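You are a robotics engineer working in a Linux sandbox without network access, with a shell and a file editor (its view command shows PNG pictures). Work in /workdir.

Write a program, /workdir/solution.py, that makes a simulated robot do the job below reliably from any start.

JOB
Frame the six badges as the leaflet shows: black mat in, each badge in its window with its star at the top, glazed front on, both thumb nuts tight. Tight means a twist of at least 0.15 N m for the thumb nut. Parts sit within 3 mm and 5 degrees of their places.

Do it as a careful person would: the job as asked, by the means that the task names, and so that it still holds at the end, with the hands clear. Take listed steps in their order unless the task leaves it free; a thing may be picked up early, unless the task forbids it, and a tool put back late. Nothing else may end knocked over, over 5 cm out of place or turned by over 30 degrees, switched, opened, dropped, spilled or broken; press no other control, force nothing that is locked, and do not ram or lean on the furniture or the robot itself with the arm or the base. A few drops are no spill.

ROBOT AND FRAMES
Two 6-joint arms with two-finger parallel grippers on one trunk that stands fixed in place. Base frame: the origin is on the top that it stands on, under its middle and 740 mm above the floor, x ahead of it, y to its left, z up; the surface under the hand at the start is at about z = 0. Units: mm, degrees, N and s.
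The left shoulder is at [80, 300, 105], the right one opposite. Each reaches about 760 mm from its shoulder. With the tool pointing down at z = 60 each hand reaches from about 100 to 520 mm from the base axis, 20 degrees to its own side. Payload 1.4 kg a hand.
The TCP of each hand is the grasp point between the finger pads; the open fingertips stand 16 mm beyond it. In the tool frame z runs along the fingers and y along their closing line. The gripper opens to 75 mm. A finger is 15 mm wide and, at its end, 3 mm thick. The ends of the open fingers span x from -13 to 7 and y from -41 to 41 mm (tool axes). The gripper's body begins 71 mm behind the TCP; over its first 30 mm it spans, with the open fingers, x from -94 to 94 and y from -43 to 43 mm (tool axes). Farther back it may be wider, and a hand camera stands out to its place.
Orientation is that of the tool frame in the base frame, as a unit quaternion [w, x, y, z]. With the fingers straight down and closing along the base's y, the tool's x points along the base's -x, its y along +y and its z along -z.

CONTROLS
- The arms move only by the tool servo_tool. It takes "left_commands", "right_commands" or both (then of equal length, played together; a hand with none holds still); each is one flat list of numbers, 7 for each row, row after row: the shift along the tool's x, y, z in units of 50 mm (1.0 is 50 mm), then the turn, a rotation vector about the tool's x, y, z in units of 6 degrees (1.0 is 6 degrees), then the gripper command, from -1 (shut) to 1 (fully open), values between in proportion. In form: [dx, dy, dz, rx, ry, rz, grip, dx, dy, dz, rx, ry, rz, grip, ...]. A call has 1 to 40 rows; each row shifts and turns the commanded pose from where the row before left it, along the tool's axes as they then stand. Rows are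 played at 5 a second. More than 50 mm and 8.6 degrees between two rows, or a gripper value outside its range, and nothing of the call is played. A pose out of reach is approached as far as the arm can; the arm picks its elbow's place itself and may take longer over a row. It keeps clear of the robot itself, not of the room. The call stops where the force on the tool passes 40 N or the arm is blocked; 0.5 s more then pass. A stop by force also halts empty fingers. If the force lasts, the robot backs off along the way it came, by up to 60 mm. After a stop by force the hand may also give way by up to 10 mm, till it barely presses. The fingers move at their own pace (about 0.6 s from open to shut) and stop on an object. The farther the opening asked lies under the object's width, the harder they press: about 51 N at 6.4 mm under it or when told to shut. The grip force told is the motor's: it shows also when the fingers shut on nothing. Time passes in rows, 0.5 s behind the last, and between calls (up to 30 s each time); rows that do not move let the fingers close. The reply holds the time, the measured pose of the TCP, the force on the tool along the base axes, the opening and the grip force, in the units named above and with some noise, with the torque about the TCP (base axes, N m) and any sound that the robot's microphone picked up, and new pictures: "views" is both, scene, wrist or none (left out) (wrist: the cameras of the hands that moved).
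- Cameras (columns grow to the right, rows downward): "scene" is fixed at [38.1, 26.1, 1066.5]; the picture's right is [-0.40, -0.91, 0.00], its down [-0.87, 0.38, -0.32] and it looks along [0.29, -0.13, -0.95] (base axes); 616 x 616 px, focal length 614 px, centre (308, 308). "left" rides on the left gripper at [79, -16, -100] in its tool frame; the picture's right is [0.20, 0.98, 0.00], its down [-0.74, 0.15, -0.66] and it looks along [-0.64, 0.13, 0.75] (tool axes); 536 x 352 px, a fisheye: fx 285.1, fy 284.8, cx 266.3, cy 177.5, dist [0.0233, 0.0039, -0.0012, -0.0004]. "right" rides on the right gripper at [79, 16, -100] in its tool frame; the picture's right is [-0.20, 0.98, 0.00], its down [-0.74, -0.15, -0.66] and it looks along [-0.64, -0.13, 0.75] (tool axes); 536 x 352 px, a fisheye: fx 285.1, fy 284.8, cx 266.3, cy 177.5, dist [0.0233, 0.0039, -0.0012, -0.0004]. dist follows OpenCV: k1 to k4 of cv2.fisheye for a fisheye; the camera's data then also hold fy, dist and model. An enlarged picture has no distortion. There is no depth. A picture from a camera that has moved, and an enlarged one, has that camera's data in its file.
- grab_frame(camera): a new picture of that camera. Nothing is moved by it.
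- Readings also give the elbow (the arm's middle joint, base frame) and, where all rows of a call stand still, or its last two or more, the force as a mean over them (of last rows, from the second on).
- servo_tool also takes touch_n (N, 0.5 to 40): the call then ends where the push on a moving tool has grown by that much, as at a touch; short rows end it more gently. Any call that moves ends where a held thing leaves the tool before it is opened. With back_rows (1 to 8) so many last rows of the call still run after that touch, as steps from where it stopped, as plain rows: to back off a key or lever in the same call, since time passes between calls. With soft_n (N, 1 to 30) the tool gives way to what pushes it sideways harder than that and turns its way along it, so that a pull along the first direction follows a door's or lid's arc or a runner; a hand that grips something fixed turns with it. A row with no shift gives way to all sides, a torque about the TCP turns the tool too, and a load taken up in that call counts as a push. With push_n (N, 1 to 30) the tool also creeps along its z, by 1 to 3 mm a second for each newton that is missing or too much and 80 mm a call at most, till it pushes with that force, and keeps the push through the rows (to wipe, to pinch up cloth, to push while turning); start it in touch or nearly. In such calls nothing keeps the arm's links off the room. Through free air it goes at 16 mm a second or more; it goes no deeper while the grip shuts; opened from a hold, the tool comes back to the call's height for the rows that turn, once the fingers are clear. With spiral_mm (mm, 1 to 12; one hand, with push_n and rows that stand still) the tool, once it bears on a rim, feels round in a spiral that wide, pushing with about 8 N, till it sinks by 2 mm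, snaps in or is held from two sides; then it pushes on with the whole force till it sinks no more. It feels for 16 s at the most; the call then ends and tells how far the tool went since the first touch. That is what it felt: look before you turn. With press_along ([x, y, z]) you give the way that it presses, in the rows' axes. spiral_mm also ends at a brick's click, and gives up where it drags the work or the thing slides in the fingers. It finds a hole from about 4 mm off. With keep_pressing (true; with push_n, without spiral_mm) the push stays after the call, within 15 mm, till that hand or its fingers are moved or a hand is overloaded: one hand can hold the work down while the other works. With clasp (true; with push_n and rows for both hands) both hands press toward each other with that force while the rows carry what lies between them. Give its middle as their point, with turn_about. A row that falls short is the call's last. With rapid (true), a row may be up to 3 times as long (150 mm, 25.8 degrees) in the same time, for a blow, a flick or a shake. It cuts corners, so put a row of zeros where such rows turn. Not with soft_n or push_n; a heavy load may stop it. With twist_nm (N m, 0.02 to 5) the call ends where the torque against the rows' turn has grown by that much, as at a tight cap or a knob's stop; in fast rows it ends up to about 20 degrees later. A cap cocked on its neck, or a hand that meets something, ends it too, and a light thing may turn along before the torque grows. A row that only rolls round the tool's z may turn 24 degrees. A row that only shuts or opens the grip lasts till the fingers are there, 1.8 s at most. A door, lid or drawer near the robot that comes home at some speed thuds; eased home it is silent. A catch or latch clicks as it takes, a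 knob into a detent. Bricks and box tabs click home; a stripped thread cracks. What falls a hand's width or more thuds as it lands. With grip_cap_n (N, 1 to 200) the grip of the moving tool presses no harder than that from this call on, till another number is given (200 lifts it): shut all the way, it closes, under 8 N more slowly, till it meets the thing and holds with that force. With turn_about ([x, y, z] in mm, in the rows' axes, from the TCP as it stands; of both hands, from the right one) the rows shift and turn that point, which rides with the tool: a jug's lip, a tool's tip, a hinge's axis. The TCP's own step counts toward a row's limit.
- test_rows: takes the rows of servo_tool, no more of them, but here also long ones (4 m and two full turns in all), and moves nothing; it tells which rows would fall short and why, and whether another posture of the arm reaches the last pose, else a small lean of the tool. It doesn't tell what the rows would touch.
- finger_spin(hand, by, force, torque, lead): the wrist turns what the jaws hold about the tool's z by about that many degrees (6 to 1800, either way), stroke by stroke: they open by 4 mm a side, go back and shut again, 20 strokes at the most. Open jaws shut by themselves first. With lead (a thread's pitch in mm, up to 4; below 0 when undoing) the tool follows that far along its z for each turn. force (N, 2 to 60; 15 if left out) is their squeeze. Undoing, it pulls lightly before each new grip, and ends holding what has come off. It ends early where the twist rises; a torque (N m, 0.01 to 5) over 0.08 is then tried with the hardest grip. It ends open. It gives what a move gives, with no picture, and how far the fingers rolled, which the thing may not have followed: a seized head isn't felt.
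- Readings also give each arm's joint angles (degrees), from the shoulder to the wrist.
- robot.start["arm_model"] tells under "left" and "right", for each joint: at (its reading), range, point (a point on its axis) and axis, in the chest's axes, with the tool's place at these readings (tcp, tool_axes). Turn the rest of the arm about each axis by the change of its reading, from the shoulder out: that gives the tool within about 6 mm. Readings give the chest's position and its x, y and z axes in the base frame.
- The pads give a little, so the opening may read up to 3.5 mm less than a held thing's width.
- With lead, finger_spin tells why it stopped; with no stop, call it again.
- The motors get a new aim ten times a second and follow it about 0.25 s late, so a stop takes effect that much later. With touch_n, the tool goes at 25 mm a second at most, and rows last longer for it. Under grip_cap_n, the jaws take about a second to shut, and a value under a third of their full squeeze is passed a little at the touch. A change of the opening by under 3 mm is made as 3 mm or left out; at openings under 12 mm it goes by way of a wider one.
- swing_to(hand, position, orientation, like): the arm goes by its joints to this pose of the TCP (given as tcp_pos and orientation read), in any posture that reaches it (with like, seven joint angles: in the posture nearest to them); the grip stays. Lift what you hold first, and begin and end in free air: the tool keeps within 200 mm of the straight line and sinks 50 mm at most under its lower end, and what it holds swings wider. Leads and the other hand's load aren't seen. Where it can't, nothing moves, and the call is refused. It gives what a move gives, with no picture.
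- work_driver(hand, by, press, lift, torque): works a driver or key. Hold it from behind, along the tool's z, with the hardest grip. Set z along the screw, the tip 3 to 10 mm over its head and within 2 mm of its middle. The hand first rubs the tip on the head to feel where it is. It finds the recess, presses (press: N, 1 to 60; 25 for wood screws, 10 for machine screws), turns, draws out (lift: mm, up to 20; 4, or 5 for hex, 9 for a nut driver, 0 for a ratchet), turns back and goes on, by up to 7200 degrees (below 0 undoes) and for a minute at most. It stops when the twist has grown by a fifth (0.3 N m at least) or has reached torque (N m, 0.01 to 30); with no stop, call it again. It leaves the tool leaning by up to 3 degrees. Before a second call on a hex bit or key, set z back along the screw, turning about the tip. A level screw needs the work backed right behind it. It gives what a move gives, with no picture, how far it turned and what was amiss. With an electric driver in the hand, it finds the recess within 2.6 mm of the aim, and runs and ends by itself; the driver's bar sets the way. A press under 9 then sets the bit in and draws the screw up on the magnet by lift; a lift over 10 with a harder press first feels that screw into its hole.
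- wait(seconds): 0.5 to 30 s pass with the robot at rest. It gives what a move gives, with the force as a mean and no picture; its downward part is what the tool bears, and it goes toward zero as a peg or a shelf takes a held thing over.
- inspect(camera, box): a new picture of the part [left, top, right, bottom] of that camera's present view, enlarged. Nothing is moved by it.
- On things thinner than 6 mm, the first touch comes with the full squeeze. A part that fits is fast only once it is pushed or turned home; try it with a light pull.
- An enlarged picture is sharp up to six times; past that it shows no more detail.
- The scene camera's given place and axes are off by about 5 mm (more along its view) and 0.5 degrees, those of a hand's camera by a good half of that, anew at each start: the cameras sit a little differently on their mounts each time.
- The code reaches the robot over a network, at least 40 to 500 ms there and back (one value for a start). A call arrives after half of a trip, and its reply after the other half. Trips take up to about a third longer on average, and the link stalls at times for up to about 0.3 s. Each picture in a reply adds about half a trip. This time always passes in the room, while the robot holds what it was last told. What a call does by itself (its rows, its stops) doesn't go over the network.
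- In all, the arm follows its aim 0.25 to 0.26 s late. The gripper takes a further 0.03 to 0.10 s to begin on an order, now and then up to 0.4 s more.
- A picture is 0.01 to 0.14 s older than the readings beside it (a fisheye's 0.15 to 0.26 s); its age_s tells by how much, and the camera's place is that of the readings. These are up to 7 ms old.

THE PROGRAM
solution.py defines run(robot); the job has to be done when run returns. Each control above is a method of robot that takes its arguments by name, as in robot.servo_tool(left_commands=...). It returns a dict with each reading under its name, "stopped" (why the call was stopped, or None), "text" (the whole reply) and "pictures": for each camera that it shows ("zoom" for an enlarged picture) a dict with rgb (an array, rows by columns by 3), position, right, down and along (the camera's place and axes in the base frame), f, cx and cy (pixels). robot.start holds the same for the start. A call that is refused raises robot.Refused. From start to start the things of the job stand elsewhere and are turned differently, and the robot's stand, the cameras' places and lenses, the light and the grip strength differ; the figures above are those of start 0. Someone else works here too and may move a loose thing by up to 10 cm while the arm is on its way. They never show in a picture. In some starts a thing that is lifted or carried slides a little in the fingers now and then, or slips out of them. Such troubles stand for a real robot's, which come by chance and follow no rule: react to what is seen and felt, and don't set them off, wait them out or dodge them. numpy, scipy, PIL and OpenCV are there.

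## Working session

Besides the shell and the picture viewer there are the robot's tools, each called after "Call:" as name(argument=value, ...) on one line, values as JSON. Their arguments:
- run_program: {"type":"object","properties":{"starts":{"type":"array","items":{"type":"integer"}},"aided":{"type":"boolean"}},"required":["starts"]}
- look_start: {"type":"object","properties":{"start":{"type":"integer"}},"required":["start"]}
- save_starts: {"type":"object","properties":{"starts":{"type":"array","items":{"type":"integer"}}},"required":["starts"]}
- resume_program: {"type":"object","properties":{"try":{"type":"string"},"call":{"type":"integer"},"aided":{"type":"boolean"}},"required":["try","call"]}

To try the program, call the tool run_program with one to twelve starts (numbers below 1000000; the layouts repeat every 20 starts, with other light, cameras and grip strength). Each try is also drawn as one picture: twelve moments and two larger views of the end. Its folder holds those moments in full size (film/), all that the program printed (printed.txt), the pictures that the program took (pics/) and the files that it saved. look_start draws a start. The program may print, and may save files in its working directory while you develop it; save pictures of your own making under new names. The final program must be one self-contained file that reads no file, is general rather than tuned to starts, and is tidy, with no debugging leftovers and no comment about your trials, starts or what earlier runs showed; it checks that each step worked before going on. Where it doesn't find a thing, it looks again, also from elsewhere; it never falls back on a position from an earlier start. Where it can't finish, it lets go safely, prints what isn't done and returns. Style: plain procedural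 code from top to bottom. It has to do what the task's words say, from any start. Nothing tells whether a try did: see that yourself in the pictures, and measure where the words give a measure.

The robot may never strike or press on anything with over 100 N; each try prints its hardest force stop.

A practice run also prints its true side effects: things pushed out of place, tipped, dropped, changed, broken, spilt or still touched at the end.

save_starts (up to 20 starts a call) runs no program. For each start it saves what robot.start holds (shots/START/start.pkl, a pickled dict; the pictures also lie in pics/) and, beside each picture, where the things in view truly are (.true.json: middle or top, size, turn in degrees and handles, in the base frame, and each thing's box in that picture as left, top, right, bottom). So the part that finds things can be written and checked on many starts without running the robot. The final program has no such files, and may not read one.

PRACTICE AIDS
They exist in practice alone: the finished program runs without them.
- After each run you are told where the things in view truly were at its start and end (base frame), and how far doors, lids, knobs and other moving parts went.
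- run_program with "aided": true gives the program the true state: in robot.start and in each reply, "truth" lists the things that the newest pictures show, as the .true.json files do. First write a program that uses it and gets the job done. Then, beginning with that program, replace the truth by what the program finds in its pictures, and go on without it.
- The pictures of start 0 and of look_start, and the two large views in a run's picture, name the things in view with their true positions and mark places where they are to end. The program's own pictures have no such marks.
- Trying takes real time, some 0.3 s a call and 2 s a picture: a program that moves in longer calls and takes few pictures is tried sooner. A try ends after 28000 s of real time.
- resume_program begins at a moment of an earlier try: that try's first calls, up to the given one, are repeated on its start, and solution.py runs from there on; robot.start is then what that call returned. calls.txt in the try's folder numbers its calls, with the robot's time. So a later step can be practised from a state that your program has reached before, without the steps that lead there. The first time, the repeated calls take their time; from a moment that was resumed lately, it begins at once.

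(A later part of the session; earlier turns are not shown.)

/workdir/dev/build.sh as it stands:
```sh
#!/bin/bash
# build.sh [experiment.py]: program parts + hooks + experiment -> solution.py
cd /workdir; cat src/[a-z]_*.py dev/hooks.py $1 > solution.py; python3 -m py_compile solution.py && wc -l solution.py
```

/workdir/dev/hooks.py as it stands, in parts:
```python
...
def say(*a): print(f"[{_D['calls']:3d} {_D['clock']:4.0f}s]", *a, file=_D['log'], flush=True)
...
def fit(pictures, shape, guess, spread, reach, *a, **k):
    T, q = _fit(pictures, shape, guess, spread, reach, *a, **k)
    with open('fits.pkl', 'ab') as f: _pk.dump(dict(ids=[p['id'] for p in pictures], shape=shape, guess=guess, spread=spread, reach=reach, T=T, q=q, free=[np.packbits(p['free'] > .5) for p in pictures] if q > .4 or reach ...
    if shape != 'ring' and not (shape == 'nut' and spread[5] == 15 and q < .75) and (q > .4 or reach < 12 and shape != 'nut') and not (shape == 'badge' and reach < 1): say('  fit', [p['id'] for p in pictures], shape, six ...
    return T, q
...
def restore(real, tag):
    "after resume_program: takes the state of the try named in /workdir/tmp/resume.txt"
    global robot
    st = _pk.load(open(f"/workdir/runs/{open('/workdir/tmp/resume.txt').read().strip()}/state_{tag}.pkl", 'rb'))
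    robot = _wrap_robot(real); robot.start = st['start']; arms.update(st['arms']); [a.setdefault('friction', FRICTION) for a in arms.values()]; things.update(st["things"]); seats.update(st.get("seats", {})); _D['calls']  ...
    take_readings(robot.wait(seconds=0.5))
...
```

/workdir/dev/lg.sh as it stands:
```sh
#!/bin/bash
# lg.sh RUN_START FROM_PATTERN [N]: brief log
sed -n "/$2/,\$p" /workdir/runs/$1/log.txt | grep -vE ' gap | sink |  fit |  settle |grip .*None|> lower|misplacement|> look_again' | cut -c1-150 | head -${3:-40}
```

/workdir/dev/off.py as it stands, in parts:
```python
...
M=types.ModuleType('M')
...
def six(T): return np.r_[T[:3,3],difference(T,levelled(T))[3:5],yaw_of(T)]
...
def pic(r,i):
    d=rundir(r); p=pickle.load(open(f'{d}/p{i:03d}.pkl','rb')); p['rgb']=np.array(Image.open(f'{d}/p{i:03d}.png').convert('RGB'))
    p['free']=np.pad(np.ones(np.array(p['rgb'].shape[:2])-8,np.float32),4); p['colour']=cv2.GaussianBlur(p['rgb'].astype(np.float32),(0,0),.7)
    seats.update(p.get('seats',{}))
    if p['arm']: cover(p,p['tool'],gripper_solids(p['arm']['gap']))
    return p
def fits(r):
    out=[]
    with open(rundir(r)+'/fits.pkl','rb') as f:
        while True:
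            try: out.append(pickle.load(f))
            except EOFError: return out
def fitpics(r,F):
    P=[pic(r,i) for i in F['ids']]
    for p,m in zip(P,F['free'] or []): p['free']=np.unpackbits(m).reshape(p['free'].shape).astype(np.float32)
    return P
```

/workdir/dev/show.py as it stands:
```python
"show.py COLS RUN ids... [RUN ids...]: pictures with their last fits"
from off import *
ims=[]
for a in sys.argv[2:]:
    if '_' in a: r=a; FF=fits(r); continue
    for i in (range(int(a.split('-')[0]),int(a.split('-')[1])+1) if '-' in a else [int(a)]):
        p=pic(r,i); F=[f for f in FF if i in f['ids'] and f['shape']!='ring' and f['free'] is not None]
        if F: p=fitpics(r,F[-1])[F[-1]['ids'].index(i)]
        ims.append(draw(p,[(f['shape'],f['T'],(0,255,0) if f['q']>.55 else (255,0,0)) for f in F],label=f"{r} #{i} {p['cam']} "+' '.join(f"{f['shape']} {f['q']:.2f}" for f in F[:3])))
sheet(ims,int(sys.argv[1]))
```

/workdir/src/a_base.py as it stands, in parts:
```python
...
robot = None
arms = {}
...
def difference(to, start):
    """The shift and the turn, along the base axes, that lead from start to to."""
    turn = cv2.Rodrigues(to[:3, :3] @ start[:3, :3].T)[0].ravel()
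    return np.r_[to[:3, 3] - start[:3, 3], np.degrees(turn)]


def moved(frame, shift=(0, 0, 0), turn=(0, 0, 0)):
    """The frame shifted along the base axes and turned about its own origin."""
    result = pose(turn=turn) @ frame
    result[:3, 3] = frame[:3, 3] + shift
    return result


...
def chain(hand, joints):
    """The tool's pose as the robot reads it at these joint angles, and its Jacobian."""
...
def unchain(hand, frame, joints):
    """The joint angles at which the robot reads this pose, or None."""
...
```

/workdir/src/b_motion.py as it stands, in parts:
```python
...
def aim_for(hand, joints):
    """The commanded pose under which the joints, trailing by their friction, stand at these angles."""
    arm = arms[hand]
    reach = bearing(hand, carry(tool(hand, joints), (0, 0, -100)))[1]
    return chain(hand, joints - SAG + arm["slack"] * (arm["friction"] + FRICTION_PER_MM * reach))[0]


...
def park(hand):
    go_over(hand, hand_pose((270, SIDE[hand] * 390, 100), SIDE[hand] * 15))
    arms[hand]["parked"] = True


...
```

```bash
cd /workdir; sed -n '/checkpoint green/,/mishap2/p' runs/028_start79/log.txt | grep -vE ' gap | sink ' | cut -c1-170 | head -40
```

```text
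[103  224s] == checkpoint green real 388
[103  224s] > put_badge yellow
[103  224s]   choose_grasp yellow [369.06  54.88  22.29  -0.11  -0.16   2.1 ] False -> right [   0.     -0.     10.3   127.28 -127.28  -45.  ]
[103  224s] > pick_up right yellow [   0.     -0.     10.3   127.28 -127.28  -45.  ]
[106  230s]   spot 31 yellow True [ 352.3  -280.09   20.14   -0.62    0.11  -47.85]
[108  237s]   settle right [ 352.32 -279.98   41.39   -8.95 -179.7   -92.85] 1.0 2 -> [-1.25 -0.21 -1.11  0.05  0.27 -0.03]
[109  237s]   fit [32] badge [ 351.23 -277.54   19.24   -0.73    0.23  -47.67] d [-1.06  2.56 -0.9  -0.11  0.13  0.18] q 1.00
[111  242s]   settle right [ 351.28 -277.41   40.48   -8.38 -179.6   -92.67] 1.0 2 -> [-0.03 -0.07 -1.69 -0.31  0.49  0.22]
[112  242s]   fit [33] badge [ 351.05 -277.79   19.25   -0.73    0.29  -47.71] d [-0.19 -0.26  0.01 -0.    0.06 -0.04] q 1.00
[119  260s]   settle right [ 368.21   55.61   48.65 -131.38  122.57  -43.01] 2.0 3 22 -> [-0.07 -1.13 -3.03 -0.18  0.44 -0.17]
[120  260s]   fit [34] badge [369.02  56.11  43.88   3.87   3.38   1.11] d [-0.18  0.06  1.56  3.76  4.02 -1.24] q 0.55
[120  260s]   fit [34] badge [369.1   55.93  44.22   3.21   4.22   1.5 ] d [-0.11 -0.12  1.9   3.11  4.85 -0.86] q 0.57
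[120  260s] XX put_badge the yellow has shifted in the hand
[120  260s] == checkpoint mishap1 real 440
[121  262s] > set_down right [ 351.05 -277.79   19.25   -0.73    0.29  -47.71]
[123  269s]   settle right [ 351.1  -276.59   40.59    8.86  179.74  -92.82] 2.0 3 22 -> [-0.29 -0.26 -0.19  0.08  0.08  0.16]
[123  269s] > lower right [ 351.05 -277.79   19.25   -0.73    0.29  -47.71]
[128  277s] > find_box_again False
[131  286s]   fit [35] box [337.14  52.85  26.43   0.05   0.26   2.03] d [ 3.08  0.09 -0.77  0.05  0.26  0.03] q 1.00
[131  286s]   spot 35 box True [337.14  52.85  26.43   0.05   0.26   2.03]
[131  286s] > put_badge yellow
[131  286s]   choose_grasp yellow [368.1   53.95  21.3    0.05   0.26   2.03] False -> right [   0.     -0.     10.3   127.28 -127.28  -45.  ]
[131  286s] > pick_up right yellow [   0.     -0.     10.3   127.28 -127.28  -45.  ]
[135  298s]   spot 36 yellow True [ 351.37 -277.6    19.2    -0.67    0.21  -47.87]
[137  304s]   settle right [ 351.41 -277.48   40.47   -9.   -179.6   -92.87] 1.0 2 -> [-0.39 -1.07  0.19 -0.18 -0.44 -0.05]
[138  304s]   fit [37] badge [ 350.67 -276.85   19.15   -0.68    0.29  -47.99] d [-0.7   0.75 -0.05 -0.01  0.08 -0.13] q 1.00
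[144  319s]   settle right [ 368.2    53.99   49.23  131.57 -122.12  -42.87] 2.0 3 22 -> [ 0.23 -0.76  1.18  0.2  -0.38  0.22]
[145  319s]   fit [38] badge [368.04  54.39  38.45   3.95   4.47   0.37] d [ 0.25 -0.29  1.33  4.03  3.88 -1.62] q 0.58
[145  319s]   fit [38] badge [368.07  54.39  38.54   4.46   4.36  -0.01] d [ 0.27 -0.28  1.43  4.51  3.8  -2.01] q 0.59
[145  319s] XX put_badge the yellow has shifted in the hand
[145  319s] == checkpoint mishap2 real 523
```

```bash
cd /workdir/dev && python3 show.py 3 028_79 33 34 38 028_75 $(grep -m1 -B4 'has shifted' ../runs/028_start75/log.txt | grep -oP 'fit \[\K\d+' | tail -1) 028_79 28 29; ../dev/lg.sh 028_start75 'DROP' 24
```

```text
[ 68  147s] DROP mat share 1.27 tilt 0 at [347.23  71.02  46.29]
[ 68  147s] XX put_mat induced drop
[ 68  147s] == checkpoint mishap1 real 265
[ 71  150s] TRUTH window mat [346.0, 65.0, 29.0] yaw -86.0 tilt 0
[ 71  150s] > find_box_again False
[ 74  159s]   spot 22 box True [340.78  66.07  27.11   0.04   0.33  -2.92]
[ 74  159s] > put_mat
[ 74  159s]   choose_grasp mat [340.73  66.08  17.11   0.04   0.33  -2.92] False -> right [ -0.  -0.  10.   0. 180. -90.]
[ 74  159s] > pick_up right mat [ -0.  -0.  10.   0. 180. -90.]
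[ 78  170s]   spot 23 mat True [341.38  62.44  33.27   0.79  -0.69   1.58]
[ 96  201s] STEP put_mat True
[ 96  201s] == checkpoint put_mat real 361
[ 96  201s] > put_badge green
[ 96  201s] > search green
[ 98  207s]   spot 29 green True [ 268.48 -130.95   24.18   -0.     -0.01   20.63]
[101  213s]   spot 30 green True [ 266.23 -125.77   23.4     0.1     0.19   18.37]
[101  213s]   choose_grasp green [372.8    5.22  25.24   0.07  -0.49  -2.32] False -> right [  -0.     -0.     10.3   155.88   90.   -150.  ]
[101  213s] > pick_up right green [  -0.     -0.     10.3   155.88   90.   -150.  ]
[104  218s]   spot 31 green True [ 265.94 -124.39   21.4    -0.09   -0.01   18.31]
[121  251s] STEP green True
[121  251s] == checkpoint green real 436
[121  251s] > put_badge yellow
[121  251s]   choose_grasp yellow [373.23  64.23  19.93   0.07  -0.49  -2.32] False -> right [   0.     -0.     10.3    46.59 -173.87  -75.  ]
[121  251s] > pick_up right yellow [   0.     -0.     10.3    46.59 -173.87  -75.  ]
```

View /workdir/tmp/a.png

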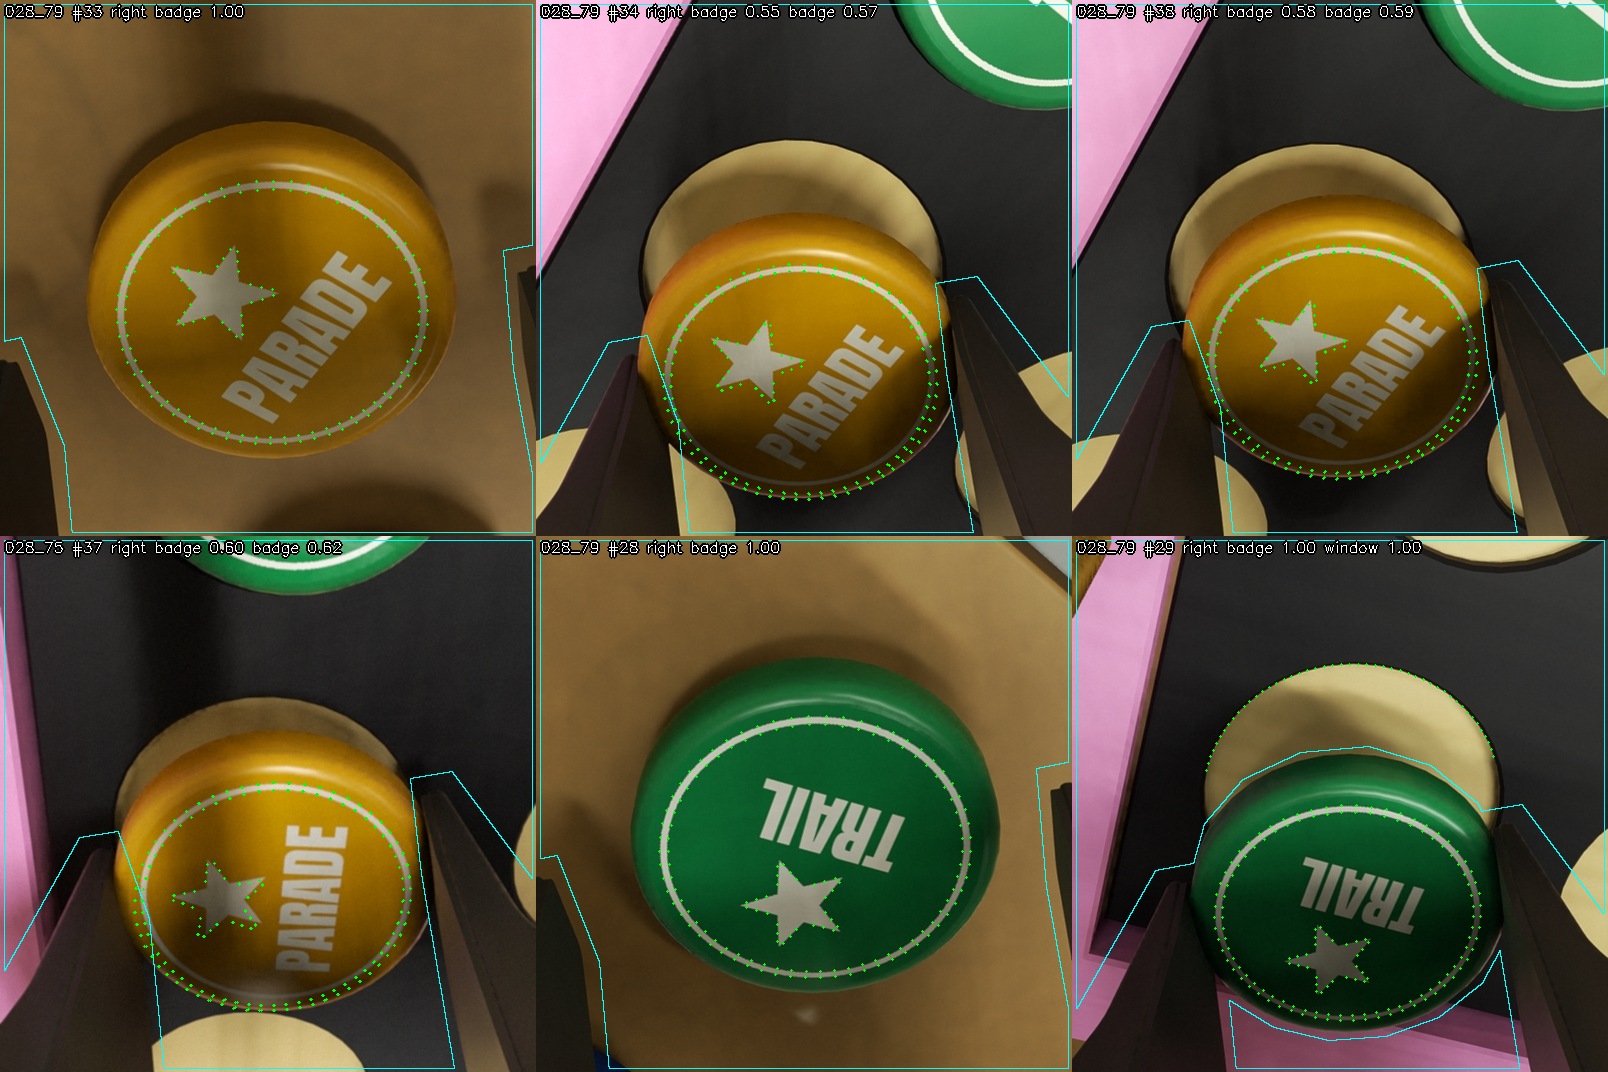

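```bash
cd /workdir/dev && cat > t22.py <<'E'
from off import *
S=[]
for r in sorted(glob.glob('/workdir/runs/02[68]_*')):
    seen=set()
    for F in fits(r):
        if F['shape']=='badge' and F['reach'] in (4,5) and F['ids'][0] not in seen and F['free'] is not None:
            seen.add(F['ids'][0]); S.append((r,F))
print(len(S)); q=np.array([F['q'] for r,F in S]); print(np.histogram(q,[0,.5,.6,.7,.8,.9,.95,1.01]))
pickle.dump(S,open('/workdir/tmp/badgefits.pkl','wb'))
for r,F in S:
    if F['q']<.85: print(r[-11:],F['ids'],F['reach'],F['spread'],round(F['q'],2),difference(F['T'],F['guess']))
E
python3 t22.py | cut -c1-150 | head -60
```

```text
498
(array([  1,   9,   0,   0,   0,   1, 487]), array([0.  , 0.5 , 0.6 , 0.7 , 0.8 , 0.9 , 0.95, 1.01]))
026_start52 [32] 4 (4, 4, 3, 4, 4, 4) 0.55 [-0.11  0.14  1.33  3.21  3.48 -1.78]
028_start75 [37] 4 (4, 4, 3, 4, 4, 4) 0.6 [ 0.31 -0.93  2.63  3.54 -3.11 -5.34]
028_start79 [34] 4 (4, 4, 3, 4, 4, 4) 0.55 [-0.18  0.06  1.56  3.76  4.02 -1.24]
028_start79 [38] 4 (4, 4, 3, 4, 4, 4) 0.58 [ 0.25 -0.29  1.33  4.03  3.88 -1.62]
028_start79 [42] 4 (4, 4, 3, 4, 4, 4) 0.6 [ 0.2  -0.19  1.62  4.26  3.56 -2.19]
028_start79 [46] 4 (4, 4, 3, 4, 4, 4) 0.56 [ 0.47 -0.6   1.72  3.93  4.19 -1.42]
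028_start79 [50] 4 (4, 4, 3, 4, 4, 4) 0.56 [ 0.    0.01  2.33  4.5   3.46 -1.8 ]
028_start79 [54] 4 (4, 4, 3, 4, 4, 4) 0.57 [ 0.07 -0.15  1.24  4.26  3.53 -1.69]
028_start79 [61] 4 (4, 4, 3, 4, 4, 4) 0.57 [-0.23  0.24  1.05  4.21  3.47 -1.85]
028_start83 [47] 5 (4, 4, 3, 0.7, 0.7, 2) 0.03 [-0.54  2.5  -0.84  0.01  0.01 -0.  ]
```

```bash
cd /workdir/dev && cat > t23.py <<'E'
from off import *
S=pickle.load(open('/workdir/tmp/badgefits.pkl','rb'))
S=[(r,F) for r,F in S if F['reach']==4]
rng=np.random.default_rng(0)
base=M.marking
def m1(c,shape): return np.log((c.min(2)+8)/(c.max(2)+8))*.6
def m2(c,shape):
    w=c.min(2); return np.log(w+15)*.6
def m3(c,shape):
    w=c.min(2); t=cv2.morphologyEx(w,cv2.MORPH_TOPHAT,np.ones((41,41))); return t/(cv2.GaussianBlur(c.max(2),(0,0),9)+30)*1.5
def m4(c,shape): return (c.min(2)+5)/(c.max(2)+25)*1.3
R={k:[] for k in 'base m1 m2 m3 m4'.split()}
for r,F in S[::2]+[s for s in S if s[1]['q']<.8]:
    P=fitpics(r,F); M.marking=base
    T0,q0=(F['T'],F['q']) if F['q']>.9 else fit(P,'badge',F['guess'],F['spread'],1.5)
    if F['q']<.9: print(r[-11:],F['ids'],round(q0,2),difference(T0,F['guess']))
    for k in range(2):
        g=F['guess'] if k==0 else moved(T0,rng.normal(0,1.2,3),rng.normal(0,2.5,3))
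        for n,f in (('base',base),('m1',m1),('m2',m2),('m3',m3),('m4',m4)):
            M.marking=f; T,q=fit(P,'badge',g,F['spread'],4); d=difference(T,T0); R[n].append((k,q,np.abs(d[:3]).max(),np.abs(d[3:]).max()))
for n,v in R.items():
    v=np.array(v); print(n,len(v),[((v[:,0]==k)&((v[:,1]<.9)|(v[:,2]>.6))).sum() for k in (0,1)],np.percentile(v[:,1],(5,50)),np.median(v[:,2:],0))
E
time python3 t23.py
```

```text
026_start52 [32] 1.0 [-0.13  0.06  0.29 -0.27 -0.05 -0.49]
028_start75 [37] 1.0 [ 0.02 -0.18  0.44 -0.16 -0.08  0.06]
028_start79 [38] 1.0 [ 0.26 -0.36  0.2  -0.06 -0.01 -0.05]
028_start79 [46] 1.0 [ 0.51 -0.62  0.54  0.15 -0.12 -0.21]
028_start79 [54] 1.0 [ 0.12 -0.27  0.2   0.   -0.22 -0.07]
026_start52 [32] 1.0 [-0.13  0.06  0.29 -0.27 -0.05 -0.49]
028_start75 [37] 1.0 [ 0.02 -0.18  0.44 -0.16 -0.08  0.06]
028_start79 [34] 1.0 [-0.1  -0.01  0.49 -0.   -0.22 -0.05]
028_start79 [38] 1.0 [ 0.26 -0.36  0.2  -0.06 -0.01 -0.05]
028_start79 [42] 1.0 [ 0.25 -0.3   0.53 -0.07 -0.11 -0.42]
028_start79 [46] 1.0 [ 0.51 -0.62  0.54  0.15 -0.12 -0.21]
028_start79 [50] 1.0 [ 0.02 -0.11  1.27  0.04  0.06  0.08]
028_start79 [54] 1.0 [ 0.12 -0.27  0.2   0.   -0.22 -0.07]
028_start79 [61] 1.0 [-0.18  0.11  0.01 -0.02 -0.3  -0.15]
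base 164 [np.int64(14), np.int64(12)] [0.56 1.  ] [0.02 0.05]
m1 164 [np.int64(0), np.int64(0)] [1. 1.] [0.   0.02]
m2 164 [np.int64(14), np.int64(12)] [0.57 1.  ] [0.02 0.05]
m3 164 [np.int64(14), np.int64(11)] [0.56 1.  ] [0.02 0.05]
m4 164 [np.int64(0), np.int64(0)] [1. 1.] [0.   0.01]
real	1m10.286s
user	1m10.251s
sys	0m0.152s
```

```bash
cd /workdir/dev && cat > t24.py <<'E'
from off import *
rng=np.random.default_rng(0)
base=M.marking
def m1(c,shape): return np.log((c.min(2)+8)/(c.max(2)+8))*.6
def m4(c,shape): return (c.min(2)+5)/(c.max(2)+25)*1.3
for shape in ('display','ring'):
    S=[]
    for r in sorted(glob.glob('/workdir/runs/02[68]_*')):
        seen=set()
        for F in fits(r):
            if F['shape']==shape and F['ids'][0] not in seen and F['free'] is not None and F['q']>.5: seen.add(F['ids'][0]); S.append((r,F))
    R={k:[] for k in 'base m1 m4'.split()}
    for r,F in S[::max(1,len(S)//110)]:
        P=fitpics(r,F)
        for k in range(2):
            g=F['guess'] if k==0 else moved(F['T'],rng.normal(0,1.2,3),rng.normal(0,.6,3))
            for n,f in (('base',base),('m1',m1),('m4',m4)):
                M.marking=f; T,q=fit(P,shape,g,F['spread'],F['reach']); d=difference(T,F['T']); R[n].append((k,q,np.abs(d[:2]).max(),np.abs(d[3:5]).max(),P[0]['cam']=='scene'))
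    for n,v in R.items():
        v=np.array(v); print(shape,n,len(v),[int(((v[:,0]==k)&((v[:,1]<.7)|(v[:,2]>.6))&(v[:,4]==0)).sum()) for k in (0,1)],'scene bad',int(((v[:,1]<.6)&(v[:,4]==1)).sum()),int(v[:,4].sum()),np.percentile(v[:,1],(0,5,20,50)),np.percentile(v[:,2:4],90,axis=0))
E
time python3 t24.py
```

```text
display base 126 [0, 0] scene bad 0 0 [0.89 0.91 0.94 0.98] [0.   0.02]
display m1 126 [2, 1] scene bad 0 0 [0.68 0.74 0.81 0.89] [0.04 0.13]
display m4 126 [0, 0] scene bad 0 0 [0.82 0.87 0.91 0.94] [0.01 0.12]
ring base 234 [7, 7] scene bad 3 22 [0.   0.56 0.88 1.  ] [0.17 0.46]
ring m1 234 [9, 9] scene bad 5 22 [0.   0.55 0.88 1.  ] [0.45 0.5 ]
ring m4 234 [8, 7] scene bad 5 22 [0.   0.56 0.88 1.  ] [0.31 0.46]
real	1m53.646s
user	1m53.166s
sys	0m0.385s
```

```bash
cd /workdir && sed -n '/fit \[37\]/,$p' runs/028_start75/log.txt | grep -vE '  fit ' | cut -c1-170 | head -32
```

```text
[134  279s] XX put_badge the yellow has shifted in the hand
[134  279s] == checkpoint mishap2 real 478
[135  281s] > set_down right [ 328.21 -272.77   21.85   -1.49    0.01  -51.83]
[139  298s]   settle right [ 327.18 -273.89   42.15  108.18  142.58 -127.19] 2.0 3 22 -> [-0.43  0.58 -1.52  0.21  0.11  0.09]
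[139  298s] > lower right [ 328.21 -272.77   21.85   -1.49    0.01  -51.83]
[140  300s]   sink right 43.7->31.2 err [-0.    0.5  -0.08 -0.01 -0.01 -0.15] F [ 0.3 -0.8  1.8]
[141  301s]   sink right 31.1->28.6 err [ 0.19  0.06  1.49 -0.16 -0.2   0.16] F [-0.6 -1.2  4.3]
[142  302s]   gap right 49 -> 48.8 0.1
[143  304s]   sink right 28.9->50.9 err [1.22 0.2  1.21 0.   0.   0.  ] F [-0.1 -0.3 -3. ]
[143  304s] > find_box_again False
[146  312s]   spot 38 box True [341.24  65.56  27.48   0.19   0.34  -2.79]
[146  312s] > put_badge yellow
[146  312s]   choose_grasp yellow [372.17  64.07  22.29   0.19   0.34  -2.79] False -> right [ -0.     0.    10.3  173.87 -46.59 165.  ]
[146  312s] > pick_up right yellow [ -0.     0.    10.3  173.87 -46.59 165.  ]
[147  314s]   gap right 57 -> 56.8 0.1
[150  321s]   spot 39 yellow True [ 329.23 -274.55   20.85   -1.19   -0.05  -51.97]
[151  325s]   settle right [ 329.22 -274.34   42.31   70.23 -165.27  113.03] 1.0 2 -> [-0.54 -0.5   0.9  -0.15  0.16  0.21]
[154  330s]   settle right [ 327.61 -273.67   42.28   70.5  -165.19  113.11] 1.0 2 -> [-0.34 -0.34 -0.65  0.06 -0.17 -0.03]
[156  332s]   sink right 42.9->31.2 err [-0.54  0.04 -0.59 -0.03  0.16  0.  ] F [ 0.  -0.1  2.4]
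[157  334s]   gap right 0 -> 42.9 23.7
[158  336s]   sink right 29.2->45.2 err [ 0.36  0.1   2.01 -0.27 -0.38  0.  ] F [-0.2 -0.6 -2.6]
[162  349s]   settle right [371.29  64.38  47.64 171.32 -54.59 162.33] 2.0 3 22 -> [-4.1  -3.67 -3.7  -1.04  1.18 -0.08]
[169  364s]   settle right [371.69  64.88  37.43 171.31 -54.83 162.25] 0.7 6 22 -> [ 4.29  3.23 -1.72  0.84 -0.72  0.11]
[170  366s]   sink right 39.2->29.9 err [-0.52 -0.47  2.07 -0.21  0.15 -0.1 ] F [6.9 6.4 2.1]
[171  367s]   gap right 49 -> 48.8 0.1
[172  369s]   sink right 31.8->53.8 err [18.94 18.09 -4.67  3.82 -3.97  0.06] F [-6.8 -8.6 -3.3]
[173  369s]   misplacement yellow -> [-3.46  0.98  0.95 -1.93  4.28 -0.36]
[173  369s] == checkpoint mishap3 real 622
[174  371s] > find_box_again False
[177  375s]   spot 44 box True [339.14  64.29  26.78   0.09   0.41  -2.76]
[177  375s] > put_badge yellow
[177  375s]   choose_grasp yellow [370.07  62.81  21.55   0.09   0.41  -2.76] False -> left [ -0.     0.    10.3  155.88 -90.   150.  ]
```

```bash
cd /workdir && sed -n '/^\[177/,$p' runs/028_start75/log.txt | grep -vE '  fit ' | cut -c1-190 | head -30; sed -n '160,174p' runs/028_start75/calls.txt | cut -c1-200; ls runs/028_start75/film; cd dev; python3 show.py 3 028_75 42-47
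```

```text
[177  375s]   spot 44 box True [339.14  64.29  26.78   0.09   0.41  -2.76]
[177  375s] > put_badge yellow
[177  375s]   choose_grasp yellow [370.07  62.81  21.55   0.09   0.41  -2.76] False -> left [ -0.     0.    10.3  155.88 -90.   150.  ]
[177  375s] > pick_up left yellow [ -0.     0.    10.3  155.88 -90.   150.  ]
[178  377s]   gap left 57 -> 57.0 0.0
[180  378s]   spot 45 yellow True [364.98  62.97  23.64  -1.7    5.01  -4.02]
[182  381s]   settle left [365.88  63.27  46.61 145.69 -98.23 145.95] 1.0 2 -> [  56.17 -135.37  -69.63   -1.48    5.21  -15.57]
[183  381s]   choose_grasp yellow [370.07  62.81  21.55   0.09   0.41  -2.76] False -> left [ -0.    0.   10.3 180.   -0.  180. ]
[183  381s] > pick_up left yellow [ -0.    0.   10.3 180.   -0.  180. ]
[184  383s]   gap left 57 -> 57.0 0.1
[186  384s]   spot 47 yellow True [364.78  62.97  23.42  -1.65   5.06  -4.08]
[188  386s]   settle left [365.69  63.26  46.4  177.39 -12.5  175.92] 1.0 2 -> [  55.71 -134.86  -70.24   -0.27    5.92   14.36]
[189  386s]   choose_grasp yellow [370.07  62.81  21.55   0.09   0.41  -2.76] False -> left [  -0.     0.    10.3    0.  -180.    90. ]
[189  386s] > pick_up left yellow [  -0.     0.    10.3    0.  -180.    90. ]
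[190  388s]   gap left 57 -> 57.0 0.0
[192  389s]   spot 49 yellow True [364.59  63.11  23.44  -1.59   5.11  -4.14]
[194  391s]   settle left [ 365.51   63.39   46.43  -12.23 -174.57   86.03] 1.0 2 -> [  55.25 -134.22  -70.51   -3.56    3.15  -75.52]
[195  391s]   choose_grasp yellow [370.07  62.81  21.55   0.09   0.41  -2.76] False -> left [  -0.     -0.     10.3   155.88   90.   -150.  ]
[195  391s] > pick_up left yellow [  -0.     -0.     10.3   155.88   90.   -150.  ]
[196  393s]   gap left 57 -> 57.0 0.0
[198  394s]   spot 51 yellow True [364.96  62.67  23.41  -1.72   5.05  -4.07]
[200  397s]   settle left [ 365.86   62.98   46.39 -160.96  -78.64 -153.95] 1.0 2 -> [  55.32 -134.01  -70.68    0.98    6.47   44.46]
[201  397s]   choose_grasp yellow [370.07  62.81  21.55   0.09   0.41  -2.76] False -> left [  0.     0.    10.3   90.   155.88  60.  ]
[201  397s] > pick_up left yellow [  0.     0.    10.3   90.   155.88  60.  ]
[202  398s]   gap left 57 -> 57.0 0.0
[204  400s]   spot 53 yellow True [365.07  62.63  23.11  -1.7    5.1   -4.04]
[206  402s]   settle left [ 365.99   62.93   46.1   -98.47 -146.59   56.17] 1.0 2 -> [  55.57 -133.85  -71.34   -4.72    1.53 -105.27]
[207  402s]   choose_grasp yellow [370.07  62.81  21.55   0.09   0.41  -2.76] False -> right [  0.    -0.    10.3  155.88 -90.   -30.  ]
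[207  402s] > pick_up right yellow [  0.    -0.    10.3  155.88 -90.   -30.  ]
[208  404s]   gap right 57 -> 56.8 0.0
160 343.5 s servo_tool
161 346.3 s servo_tool
162 348.7 s servo_tool
163 348.8 s inspect
164 352.0 s servo_tool
165 354.8 s servo_tool
166 357.1 s servo_tool
167 359.5 s servo_tool
168 361.9 s servo_tool
169 364.3 s servo_tool
170 365.9 s servo_tool
171 367.2 s servo_tool
172 369.1 s servo_tool
173 369.1 s inspect
174 371.1 s wait
00_0s.png
01_25s.png
02_58s.png
03_85s.png
04_117s.png
05_150s.png
06_191s.png
07_239s.png
08_298s.png
09_371s.png
10_485s.png
11_579s.png
```

View /workdir/runs/028_start75/film.png

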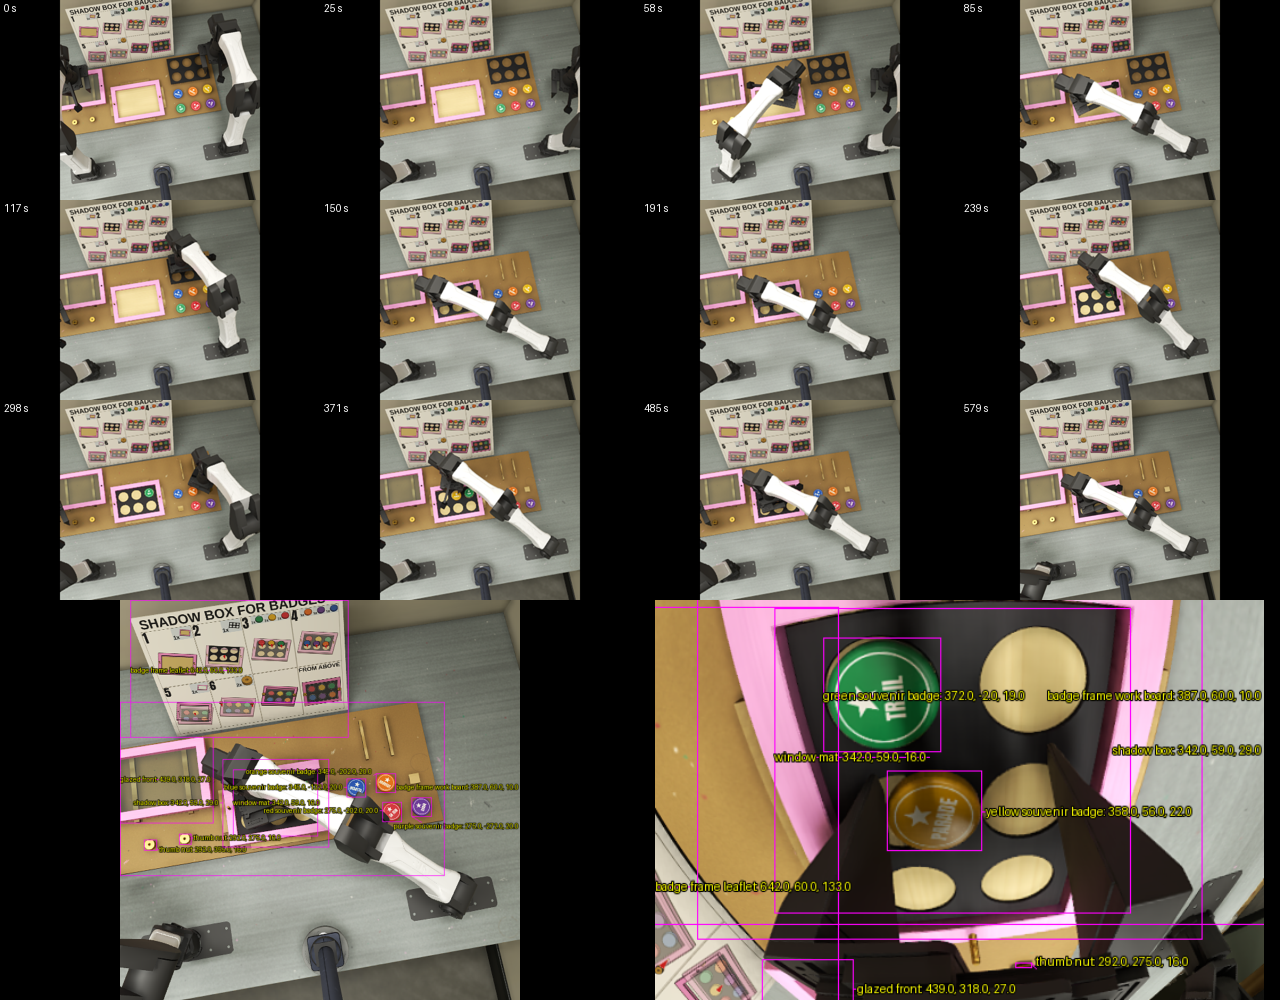

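```bash
cd /workdir/dev && cat > t25.py <<'E'
from off import *
for i in range(41,60):
    try: p=pic('028_75',i)
    except Exception as e: print(i,e); continue
    if p['arm']: print(i,p['cam'],p['arm']['joints'],six(p['tool']))
for t in ('mishap2','mishap3','lost'):
    st=pickle.load(open(f'/workdir/runs/028_start75/state_{t}.pkl','rb'))
    for h,a in st['arms'].items(): print(t,h,a['joints'],a['offsets'],a['parked'])
E
python3 t25.py; sed -n '/^\[207/,$p' ../runs/028_start75/log.txt | grep -vE '  fit ' | cut -c1-190 | head -24; ls ../runs/028_start75 | grep -v '^p[0-9]'
```

```text
41 right [ -2.92   6.73 115.35  53.97  88.82  62.12] [ 327.94 -273.34   42.93   70.53 -164.97  113.15]
42 right [45.5  55.48 38.29 81.12 87.47 61.27] [ 375.38   68.05   51.35 -170.48   54.06  162.4 ]
43 right [45.51 57.34 35.18 79.88 87.36 61.48] [ 385.56   78.24   49.17 -168.15   54.    162.17]
44 left [21.98 10.21 95.72 76.01 89.79  3.9 ] [309.44 199.38 116.15 170.34 -56.28 161.72]
45 left [22.03 10.28 95.61 76.05 89.79  3.96] [309.62 198.96 116.24 170.34 -56.28 161.72]
46 left [22.09 10.33 95.55 76.06 89.79  3.9 ] [309.71 198.65 116.24 170.23 -56.61 161.61]
47 left [22.13 10.39 95.43 76.12 89.79  3.94] [309.89 198.34 116.44 170.23 -56.61 161.61]
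48 left [22.15 10.43 95.34 76.17 89.78  3.97] [309.98 198.13 116.64 170.23 -56.61 161.61]
49 left [22.21 10.49 95.22 76.23 89.78  3.91] [310.17 197.81 116.84 170.12 -56.95 161.49]
50 left [22.18 10.51 95.18 76.23 89.67  3.87] [310.26 197.62 116.95 170.01 -56.92 161.49]
51 left [22.24 10.48 95.19 76.13 89.7   3.94] [310.45 197.2  116.97 170.02 -56.92 161.49]
52 left [22.27 10.51 95.12 76.16 89.7   3.97] [310.54 196.99 117.07 170.02 -56.92 161.49]
53 left [22.29 10.55 95.06 76.19 89.7   3.99] [310.63 196.78 117.17 170.02 -56.92 161.49]
54 left [22.31 10.61 94.94 76.36 89.67  3.9 ] [310.42 196.79 117.44 169.89 -57.25 161.38]
55 right [45.55 57.51 33.21 80.11 87.35 61.58] [ 389.4    82.4    56.26 -166.75   53.79  162.07]
56 right [ 51.79  55.61  39.23  81.86  79.39 -44.66] [ 359.4    58.88   44.12   13.45 -173.07  -85.7 ]
57 left [16.9  13.4  95.87 74.09 86.99  5.8 ] [323.01 210.9   99.92 173.32 -34.66 168.68]
58 left [16.93 13.48 95.73 74.14 86.98  6.06] [323.3  210.39 100.12 173.45 -33.97 168.9 ]
mishap2 left [-20.72  -0.37 106.46  76.1   90.63  -5.3 ] [ 1.54  0.58 -0.74 -2.49 -0.23  1.34] True
mishap2 right [ 54.17  56.87  36.98  81.96  87.97 -49.9 ] [-2.53  0.7   1.3   1.83  2.45 -0.71] False
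mishap3 left [-20.85  -0.61 107.09  75.83  90.65  -4.96] [ 1.54  0.58 -0.74 -2.49 -0.23  1.34] True
mishap3 right [45.51 57.34 35.18 79.88 87.36 61.48] [-2.53  0.7   1.3   1.83  2.45 -0.71] False
lost left [-59.62 -13.64 118.46  77.19  90.54  48.88] [ 1.54  0.58 -0.74 -2.49 -0.23  1.34] False
lost right [ 54.23  54.61  46.32  82.24  85.02 -44.75] [-2.53  0.7   1.3   1.83  2.45 -0.71] True
[207  402s]   choose_grasp yellow [370.07  62.81  21.55   0.09   0.41  -2.76] False -> right [  0.    -0.    10.3  155.88 -90.   -30.  ]
[207  402s] > pick_up right yellow [  0.    -0.    10.3  155.88 -90.   -30.  ]
[208  404s]   gap right 57 -> 56.8 0.0
[211  410s]   spot 55 yellow True [368.96  65.44  24.53  -1.5    4.92  -3.37]
[213  415s]   settle right [369.85  65.71  47.46 147.   -96.74 -33.41] 1.0 2 -> [10.44  6.82  3.34 -0.76 -3.15 52.11]
[214  415s]   choose_grasp yellow [370.07  62.81  21.55   0.09   0.41  -2.76] False -> left [ -0.     0.    10.3  155.88 -90.   150.  ]
[214  415s] > pick_up left yellow [ -0.     0.    10.3  155.88 -90.   150.  ]
[215  417s]   gap left 57 -> 57.0 0.1
[218  420s]   spot 57 yellow False 
[218  420s] > search yellow
[219  422s]   gap left 75 -> 75.0 0.2
[221  424s]   spot 58 yellow False 
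[223  428s]   spot 59 yellow False 
[224  428s]   spot 60 yellow False 
[225  428s]   spot 61 yellow False 
[226  436s]   gap right 75 -> 74.9 0.2
[228  437s]   spot 62 yellow False 
[230  439s]   spot 63 yellow False 
[232  440s]   spot 64 yellow False 
[234  442s]   spot 65 yellow False 
[236  444s]   spot 66 yellow False 
[238  446s]   spot 67 yellow False 
[240  448s]   spot 68 yellow False 
[242  451s]   spot 69 yellow False 
calls.txt
film
film.png
fits.pkl
log.txt
pics
printed.txt
solution.py
state_get_ready.pkl
state_green.pkl
state_lost.pkl
state_mishap1.pkl
state_mishap2.pkl
state_mishap3.pkl
state_put_mat.pkl
```

```bash
cd /workdir && sed -n '173,184p' runs/028_start75/calls.txt; echo 028_start75 > tmp/resume.txt; cat > dev/x9.py <<'E'
def run(real):
    restore(real, 'mishap3')
    global send
    real_send = send
    def send(hand, rows, **o):
        r = real_send(hand, rows, **o); say('SEND', hand, len(rows), np.array(rows)[:6], r['text'], {k: v for k, v in r.items() if k not in ('text', 'pictures') and not k.startswith(('left', 'chest'))}); return r
    say(robot.test_rows(right_commands=[0, 0, -.2, 0, 0, 0, .3] * 5)['text'])
    park('right')
    park('right')
E
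dev/build.sh dev/x9.py
```

```text
173 369.1 s inspect
174 371.1 s wait
175 372.5 s servo_tool
176 374.9 s servo_tool
177 375.0 s inspect
178 377.3 s servo_tool
179 378.4 s servo_tool
180 378.5 s inspect
181 380.0 s servo_tool
182 380.9 s servo_tool
183 381.0 s inspect
184 382.6 s servo_tool
1610 solution.py
```

Call:
resume_program(try="runs/028_start75", call=173, aided=true)

```text
start 75: the program ran to its end; ended at 372 s after 4 calls; force stops 0; side effects: none; picture: runs/029_start75/film.png
truly, at the start (base frame, mm): window mat middle [459.0, -202.0, 21.0], turned -90.0 degrees; glazed front middle [439.0, 318.0, 27.0], turned -90.0 degrees; red souvenir badge middle [275.0, -202.0, 20.0], turned -55.0 degrees; yellow souvenir badge middle [345.0, -272.0, 20.0], turned -140.0 degrees; green souvenir badge middle [275.0, -132.0, 20.0], turned -70.0 degrees; blue souvenir badge middle [345.0, -132.0, 20.0], turned -115.0 degrees; purple souvenir badge middle [275.0, -272.0, 20.0], turned -30.0 degrees; orange souvenir badge middle [345.0, -202.0, 20.0], turned -130.0 degrees; thumb nut middle [292.0, 275.0, 16.0], turned -90.0 degrees; thumb nut middle [292.0, 355.0, 16.0], turned -90.0 degrees; badge frame work board middle [387.0, 60.0, 10.0], turned -90.0 degrees; shadow box middle [342.0, 60.0, 30.0], turned -90.0 degrees; badge frame leaflet middle [642.0, 60.0, 133.0], turned -90.0 degrees
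truly, at the end (base frame, mm): window mat middle [341.0, 62.0, 17.0], turned -90.0 degrees; glazed front middle [439.0, 318.0, 27.0], turned -90.0 degrees; red souvenir badge middle [275.0, -202.0, 20.0], turned -55.0 degrees; yellow souvenir badge middle [368.0, 60.0, 21.0], turned -91.0 degrees; green souvenir badge middle [372.0, 1.0, 19.0], turned -91.0 degrees; blue souvenir badge middle [345.0, -132.0, 20.0], turned -115.0 degrees; purple souvenir badge middle [275.0, -272.0, 20.0], turned -30.0 degrees; orange souvenir badge middle [345.0, -202.0, 20.0], turned -130.0 degrees; thumb nut middle [292.0, 275.0, 16.0], turned -90.0 degrees; thumb nut middle [292.0, 355.0, 16.0], turned -90.0 degrees; badge frame work board middle [387.0, 60.0, 10.0], turned -90.0 degrees; shadow box middle [342.0, 61.0, 30.0], turned -90.0 degrees; badge frame leaflet middle [642.0, 60.0, 133.0], turned -90.0 degrees
```

```bash
cd /workdir; cut -c1-600 runs/029_start75/log.txt | grep -vE '^left|^chest' | head -70
```

```text
[175  370s] right hand would fall short: row 2, 3, 4, 5 (row 2: joint 4 at its end (1 is at the shoulder); short by 11.0 mm and 0.0 degrees; no clear posture reaches the last pose from here; it does with the tool turned by [13.0, 7.0, 0.0] degrees about the base axes)
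[176  371s] SEND right 24 [[ 0.    0.01 -0.21  0.    0.    0.  ]
 [-0.03  0.05 -0.5  -0.49 -0.07 -0.13]
 [-0.03  0.07 -0.5  -0.49 -0.07 -0.13]
 [ 0.    0.03 -0.22 -0.15 -0.07 -0.01]
 [-0.19 -0.53  0.11  0.21 -0.39 -0.03]
 [-0.05 -0.53 -0.1   0.1  -0.05 -0.03]] clock: 371.4
right_tcp_pos: [381.3, 93.2, 62.0]
right_orientation: [0.027, 0.137, 0.987, 0.076]
right_ft_force: [2.5, 3.1, -0.7]
right_torque: [0.33, -0.29, 0.04]
right_finger_gap: 48.8
right_gripper_force: 0.1
right_joint angles: [45.5, 57.8, 0.0, 33.4, 79.9, 87.3, 61.5]
right_elbow: [230.0, -126.2, 246.1]
right hand out of reach, approached as far as the arm can: row 2 (row 2: joint 4 at its end (1 is at the shoulder); short by 18.0 mm and 2.0 degrees)
right joints allow a turn about the tool's z of: [50.0, 0.0]
[177  372s] SEND right 23 [[ 0.    0.02 -0.18  0.    0.    0.  ]
 [-0.06  0.21 -0.77 -0.87 -0.48 -0.07]
 [ 0.1  -0.15 -0.21  0.23  0.14  0.02]
 [-0.25 -0.4  -0.06 -0.09 -0.57 -0.05]
 [-0.04 -0.53 -0.11  0.12 -0.05 -0.03]
 [-0.04 -0.53 -0.1   0.12 -0.04 -0.03]] clock: 372.4
right_tcp_pos: [381.1, 93.1, 62.2]
right_orientation: [0.027, 0.137, 0.987, 0.076]
right_ft_force: [1.6, 1.7, -1.6]
right_torque: [0.39, -0.36, 0.03]
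right_finger_gap: 48.8
right_gripper_force: 0.0
right_joint angles: [45.5, 57.7, 0.0, 33.5, 79.9, 87.3, 61.5]
right_elbow: [230.0, -127.0, 246.0]
right hand out of reach, approached as far as the arm can: row 1 (row 1: joint 4 at its end (1 is at the shoulder); short by 5.0 mm and 0.0 degrees)
right joints allow a turn about the tool's z of: [50.0, 0.0]
```

```bash
cd /workdir && cat > dev/x9.py <<'E'
def run(real):
    restore(real, 'mishap3')
    hand = 'right'; arm = arms[hand]; say(arm['joints'], arm['slack'], arm['friction'])
    q0 = unchain(hand, aim_for(hand, arm['joints']), arm['joints']); say('assumed', q0)
    def probe(d, n=40):
        aim, rows = chain(hand, q0)[0], []
        for k in range(1, n + 1):
            step = difference(chain(hand, q0 + k * np.array(d, float))[0], aim)
            rows += [*(step[:3] @ aim[:3, :3] / 50), *(step[3:] @ aim[:3, :3] / 6), .3]; aim = moved(aim, step[:3], step[3:])
        say(d, robot.test_rows(right_commands=[float(v) for v in rows])['text'][:260].replace('\n', ' | '))
    probe((0, 0, 0, .3, 0, 0)); probe((0, 0, -1, 0, 0, 0)); probe((0, 0, -1, -1, 0, 0)); probe((0, -1, 0, 0, 0, 0)); probe((0, -1, 1, .3, 0, 0)); probe((0, 0, 0, 0, 0, 2))
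E
dev/build.sh dev/x9.py
```

```text
1612 solution.py
```

Call:
resume_program(try="runs/028_start75", call=173, aided=true)

```text
start 75: the program ran to its end; ended at 371 s after 7 calls; force stops 0; side effects: none; picture: runs/030_start75/film.png
truly, at the start (base frame, mm): window mat middle [459.0, -202.0, 21.0], turned -90.0 degrees; glazed front middle [439.0, 318.0, 27.0], turned -90.0 degrees; red souvenir badge middle [275.0, -202.0, 20.0], turned -55.0 degrees; yellow souvenir badge middle [345.0, -272.0, 20.0], turned -140.0 degrees; green souvenir badge middle [275.0, -132.0, 20.0], turned -70.0 degrees; blue souvenir badge middle [345.0, -132.0, 20.0], turned -115.0 degrees; purple souvenir badge middle [275.0, -272.0, 20.0], turned -30.0 degrees; orange souvenir badge middle [345.0, -202.0, 20.0], turned -130.0 degrees; thumb nut middle [292.0, 275.0, 16.0], turned -90.0 degrees; thumb nut middle [292.0, 355.0, 16.0], turned -90.0 degrees; badge frame work board middle [387.0, 60.0, 10.0], turned -90.0 degrees; shadow box middle [342.0, 60.0, 30.0], turned -90.0 degrees; badge frame leaflet middle [642.0, 60.0, 133.0], turned -90.0 degrees
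truly, at the end (base frame, mm): window mat middle [341.0, 62.0, 17.0], turned -90.0 degrees; glazed front middle [439.0, 318.0, 27.0], turned -90.0 degrees; red souvenir badge middle [275.0, -202.0, 20.0], turned -55.0 degrees; yellow souvenir badge middle [368.0, 60.0, 21.0], turned -91.0 degrees; green souvenir badge middle [372.0, 1.0, 19.0], turned -91.0 degrees; blue souvenir badge middle [345.0, -132.0, 20.0], turned -115.0 degrees; purple souvenir badge middle [275.0, -272.0, 20.0], turned -30.0 degrees; orange souvenir badge middle [345.0, -202.0, 20.0], turned -130.0 degrees; thumb nut middle [292.0, 275.0, 16.0], turned -90.0 degrees; thumb nut middle [292.0, 355.0, 16.0], turned -90.0 degrees; badge frame work board middle [387.0, 60.0, 10.0], turned -90.0 degrees; shadow box middle [342.0, 61.0, 30.0], turned -90.0 degrees; badge frame leaflet middle [642.0, 60.0, 133.0], turned -90.0 degrees; lanyard peg middle [180.0, 777.0, 32.0], turned -90.0 degrees; lanyard peg middle [130.0, 777.0, 32.0], turned -90.0 degrees; drying block middle [155.0, 802.0, 8.0], turned -90.0 degrees
```

```bash
cd /workdir; cut -c1-400 runs/030_start75/log.txt
```

```text
[174  370s] [45.54 57.34 35.34 79.72 87.36 61.51] [ 1.  1. -1.  1.  1.  1.] [0.41 0.21 1.09 1.3  1.04 1.06]
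[174  370s] assumed [45.95 59.63 33.89 81.02 88.4  62.57]
[175  370s] !! test_rows {} | None | ['every row is in reach'] gaps None None
[175  370s] (0, 0, 0, 0.3, 0, 0) every row is in reach
[176  370s] (0, 0, -1, 0, 0, 0) right hand would fall short: row 13, 19, 25 (row 13: joint 4 at its end (1 is at the shoulder); short by 7.0 mm and 1.0 degrees; no clear posture reaches the last pose from here; it does with the tool turned by [13.0, -5.0, 4.0] degrees about the base axes)
[177  370s] (0, 0, -1, -1, 0, 0) right hand would fall short: row 13, 18, 24, 32 (row 13: the arm can't take that pose from this posture; short by 12.0 mm and 2.0 degrees; no clear posture reaches the last pose from here; it does with the tool turned by [21.0, -16.0, 13.0] degrees about the b
[178  370s] (0, -1, 0, 0, 0, 0) right hand would fall short: row 9, 15, 22, 29, 38 (row 9: joint 4 at its end (1 is at the shoulder); short by 10.0 mm and 1.0 degrees; no clear posture reaches the last pose from here; it does with the tool turned by [13.0, -5.0, 4.0] degrees about the base a
[179  370s] (0, -1, 1, 0.3, 0, 0) right hand would fall short: row 7, 12, 17, 22, 26, 31, 35, 39 (row 7: joint 4 at its end (1 is at the shoulder); short by 6.0 mm and 1.0 degrees; no clear posture reaches the last pose from here; it does with the tool turned by [14.0, -4.0, -2.0] degrees abou
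[180  370s] !! test_rows {} | None | ['every row is in reach'] gaps None None
[180  370s] (0, 0, 0, 0, 0, 2) every row is in reach
```

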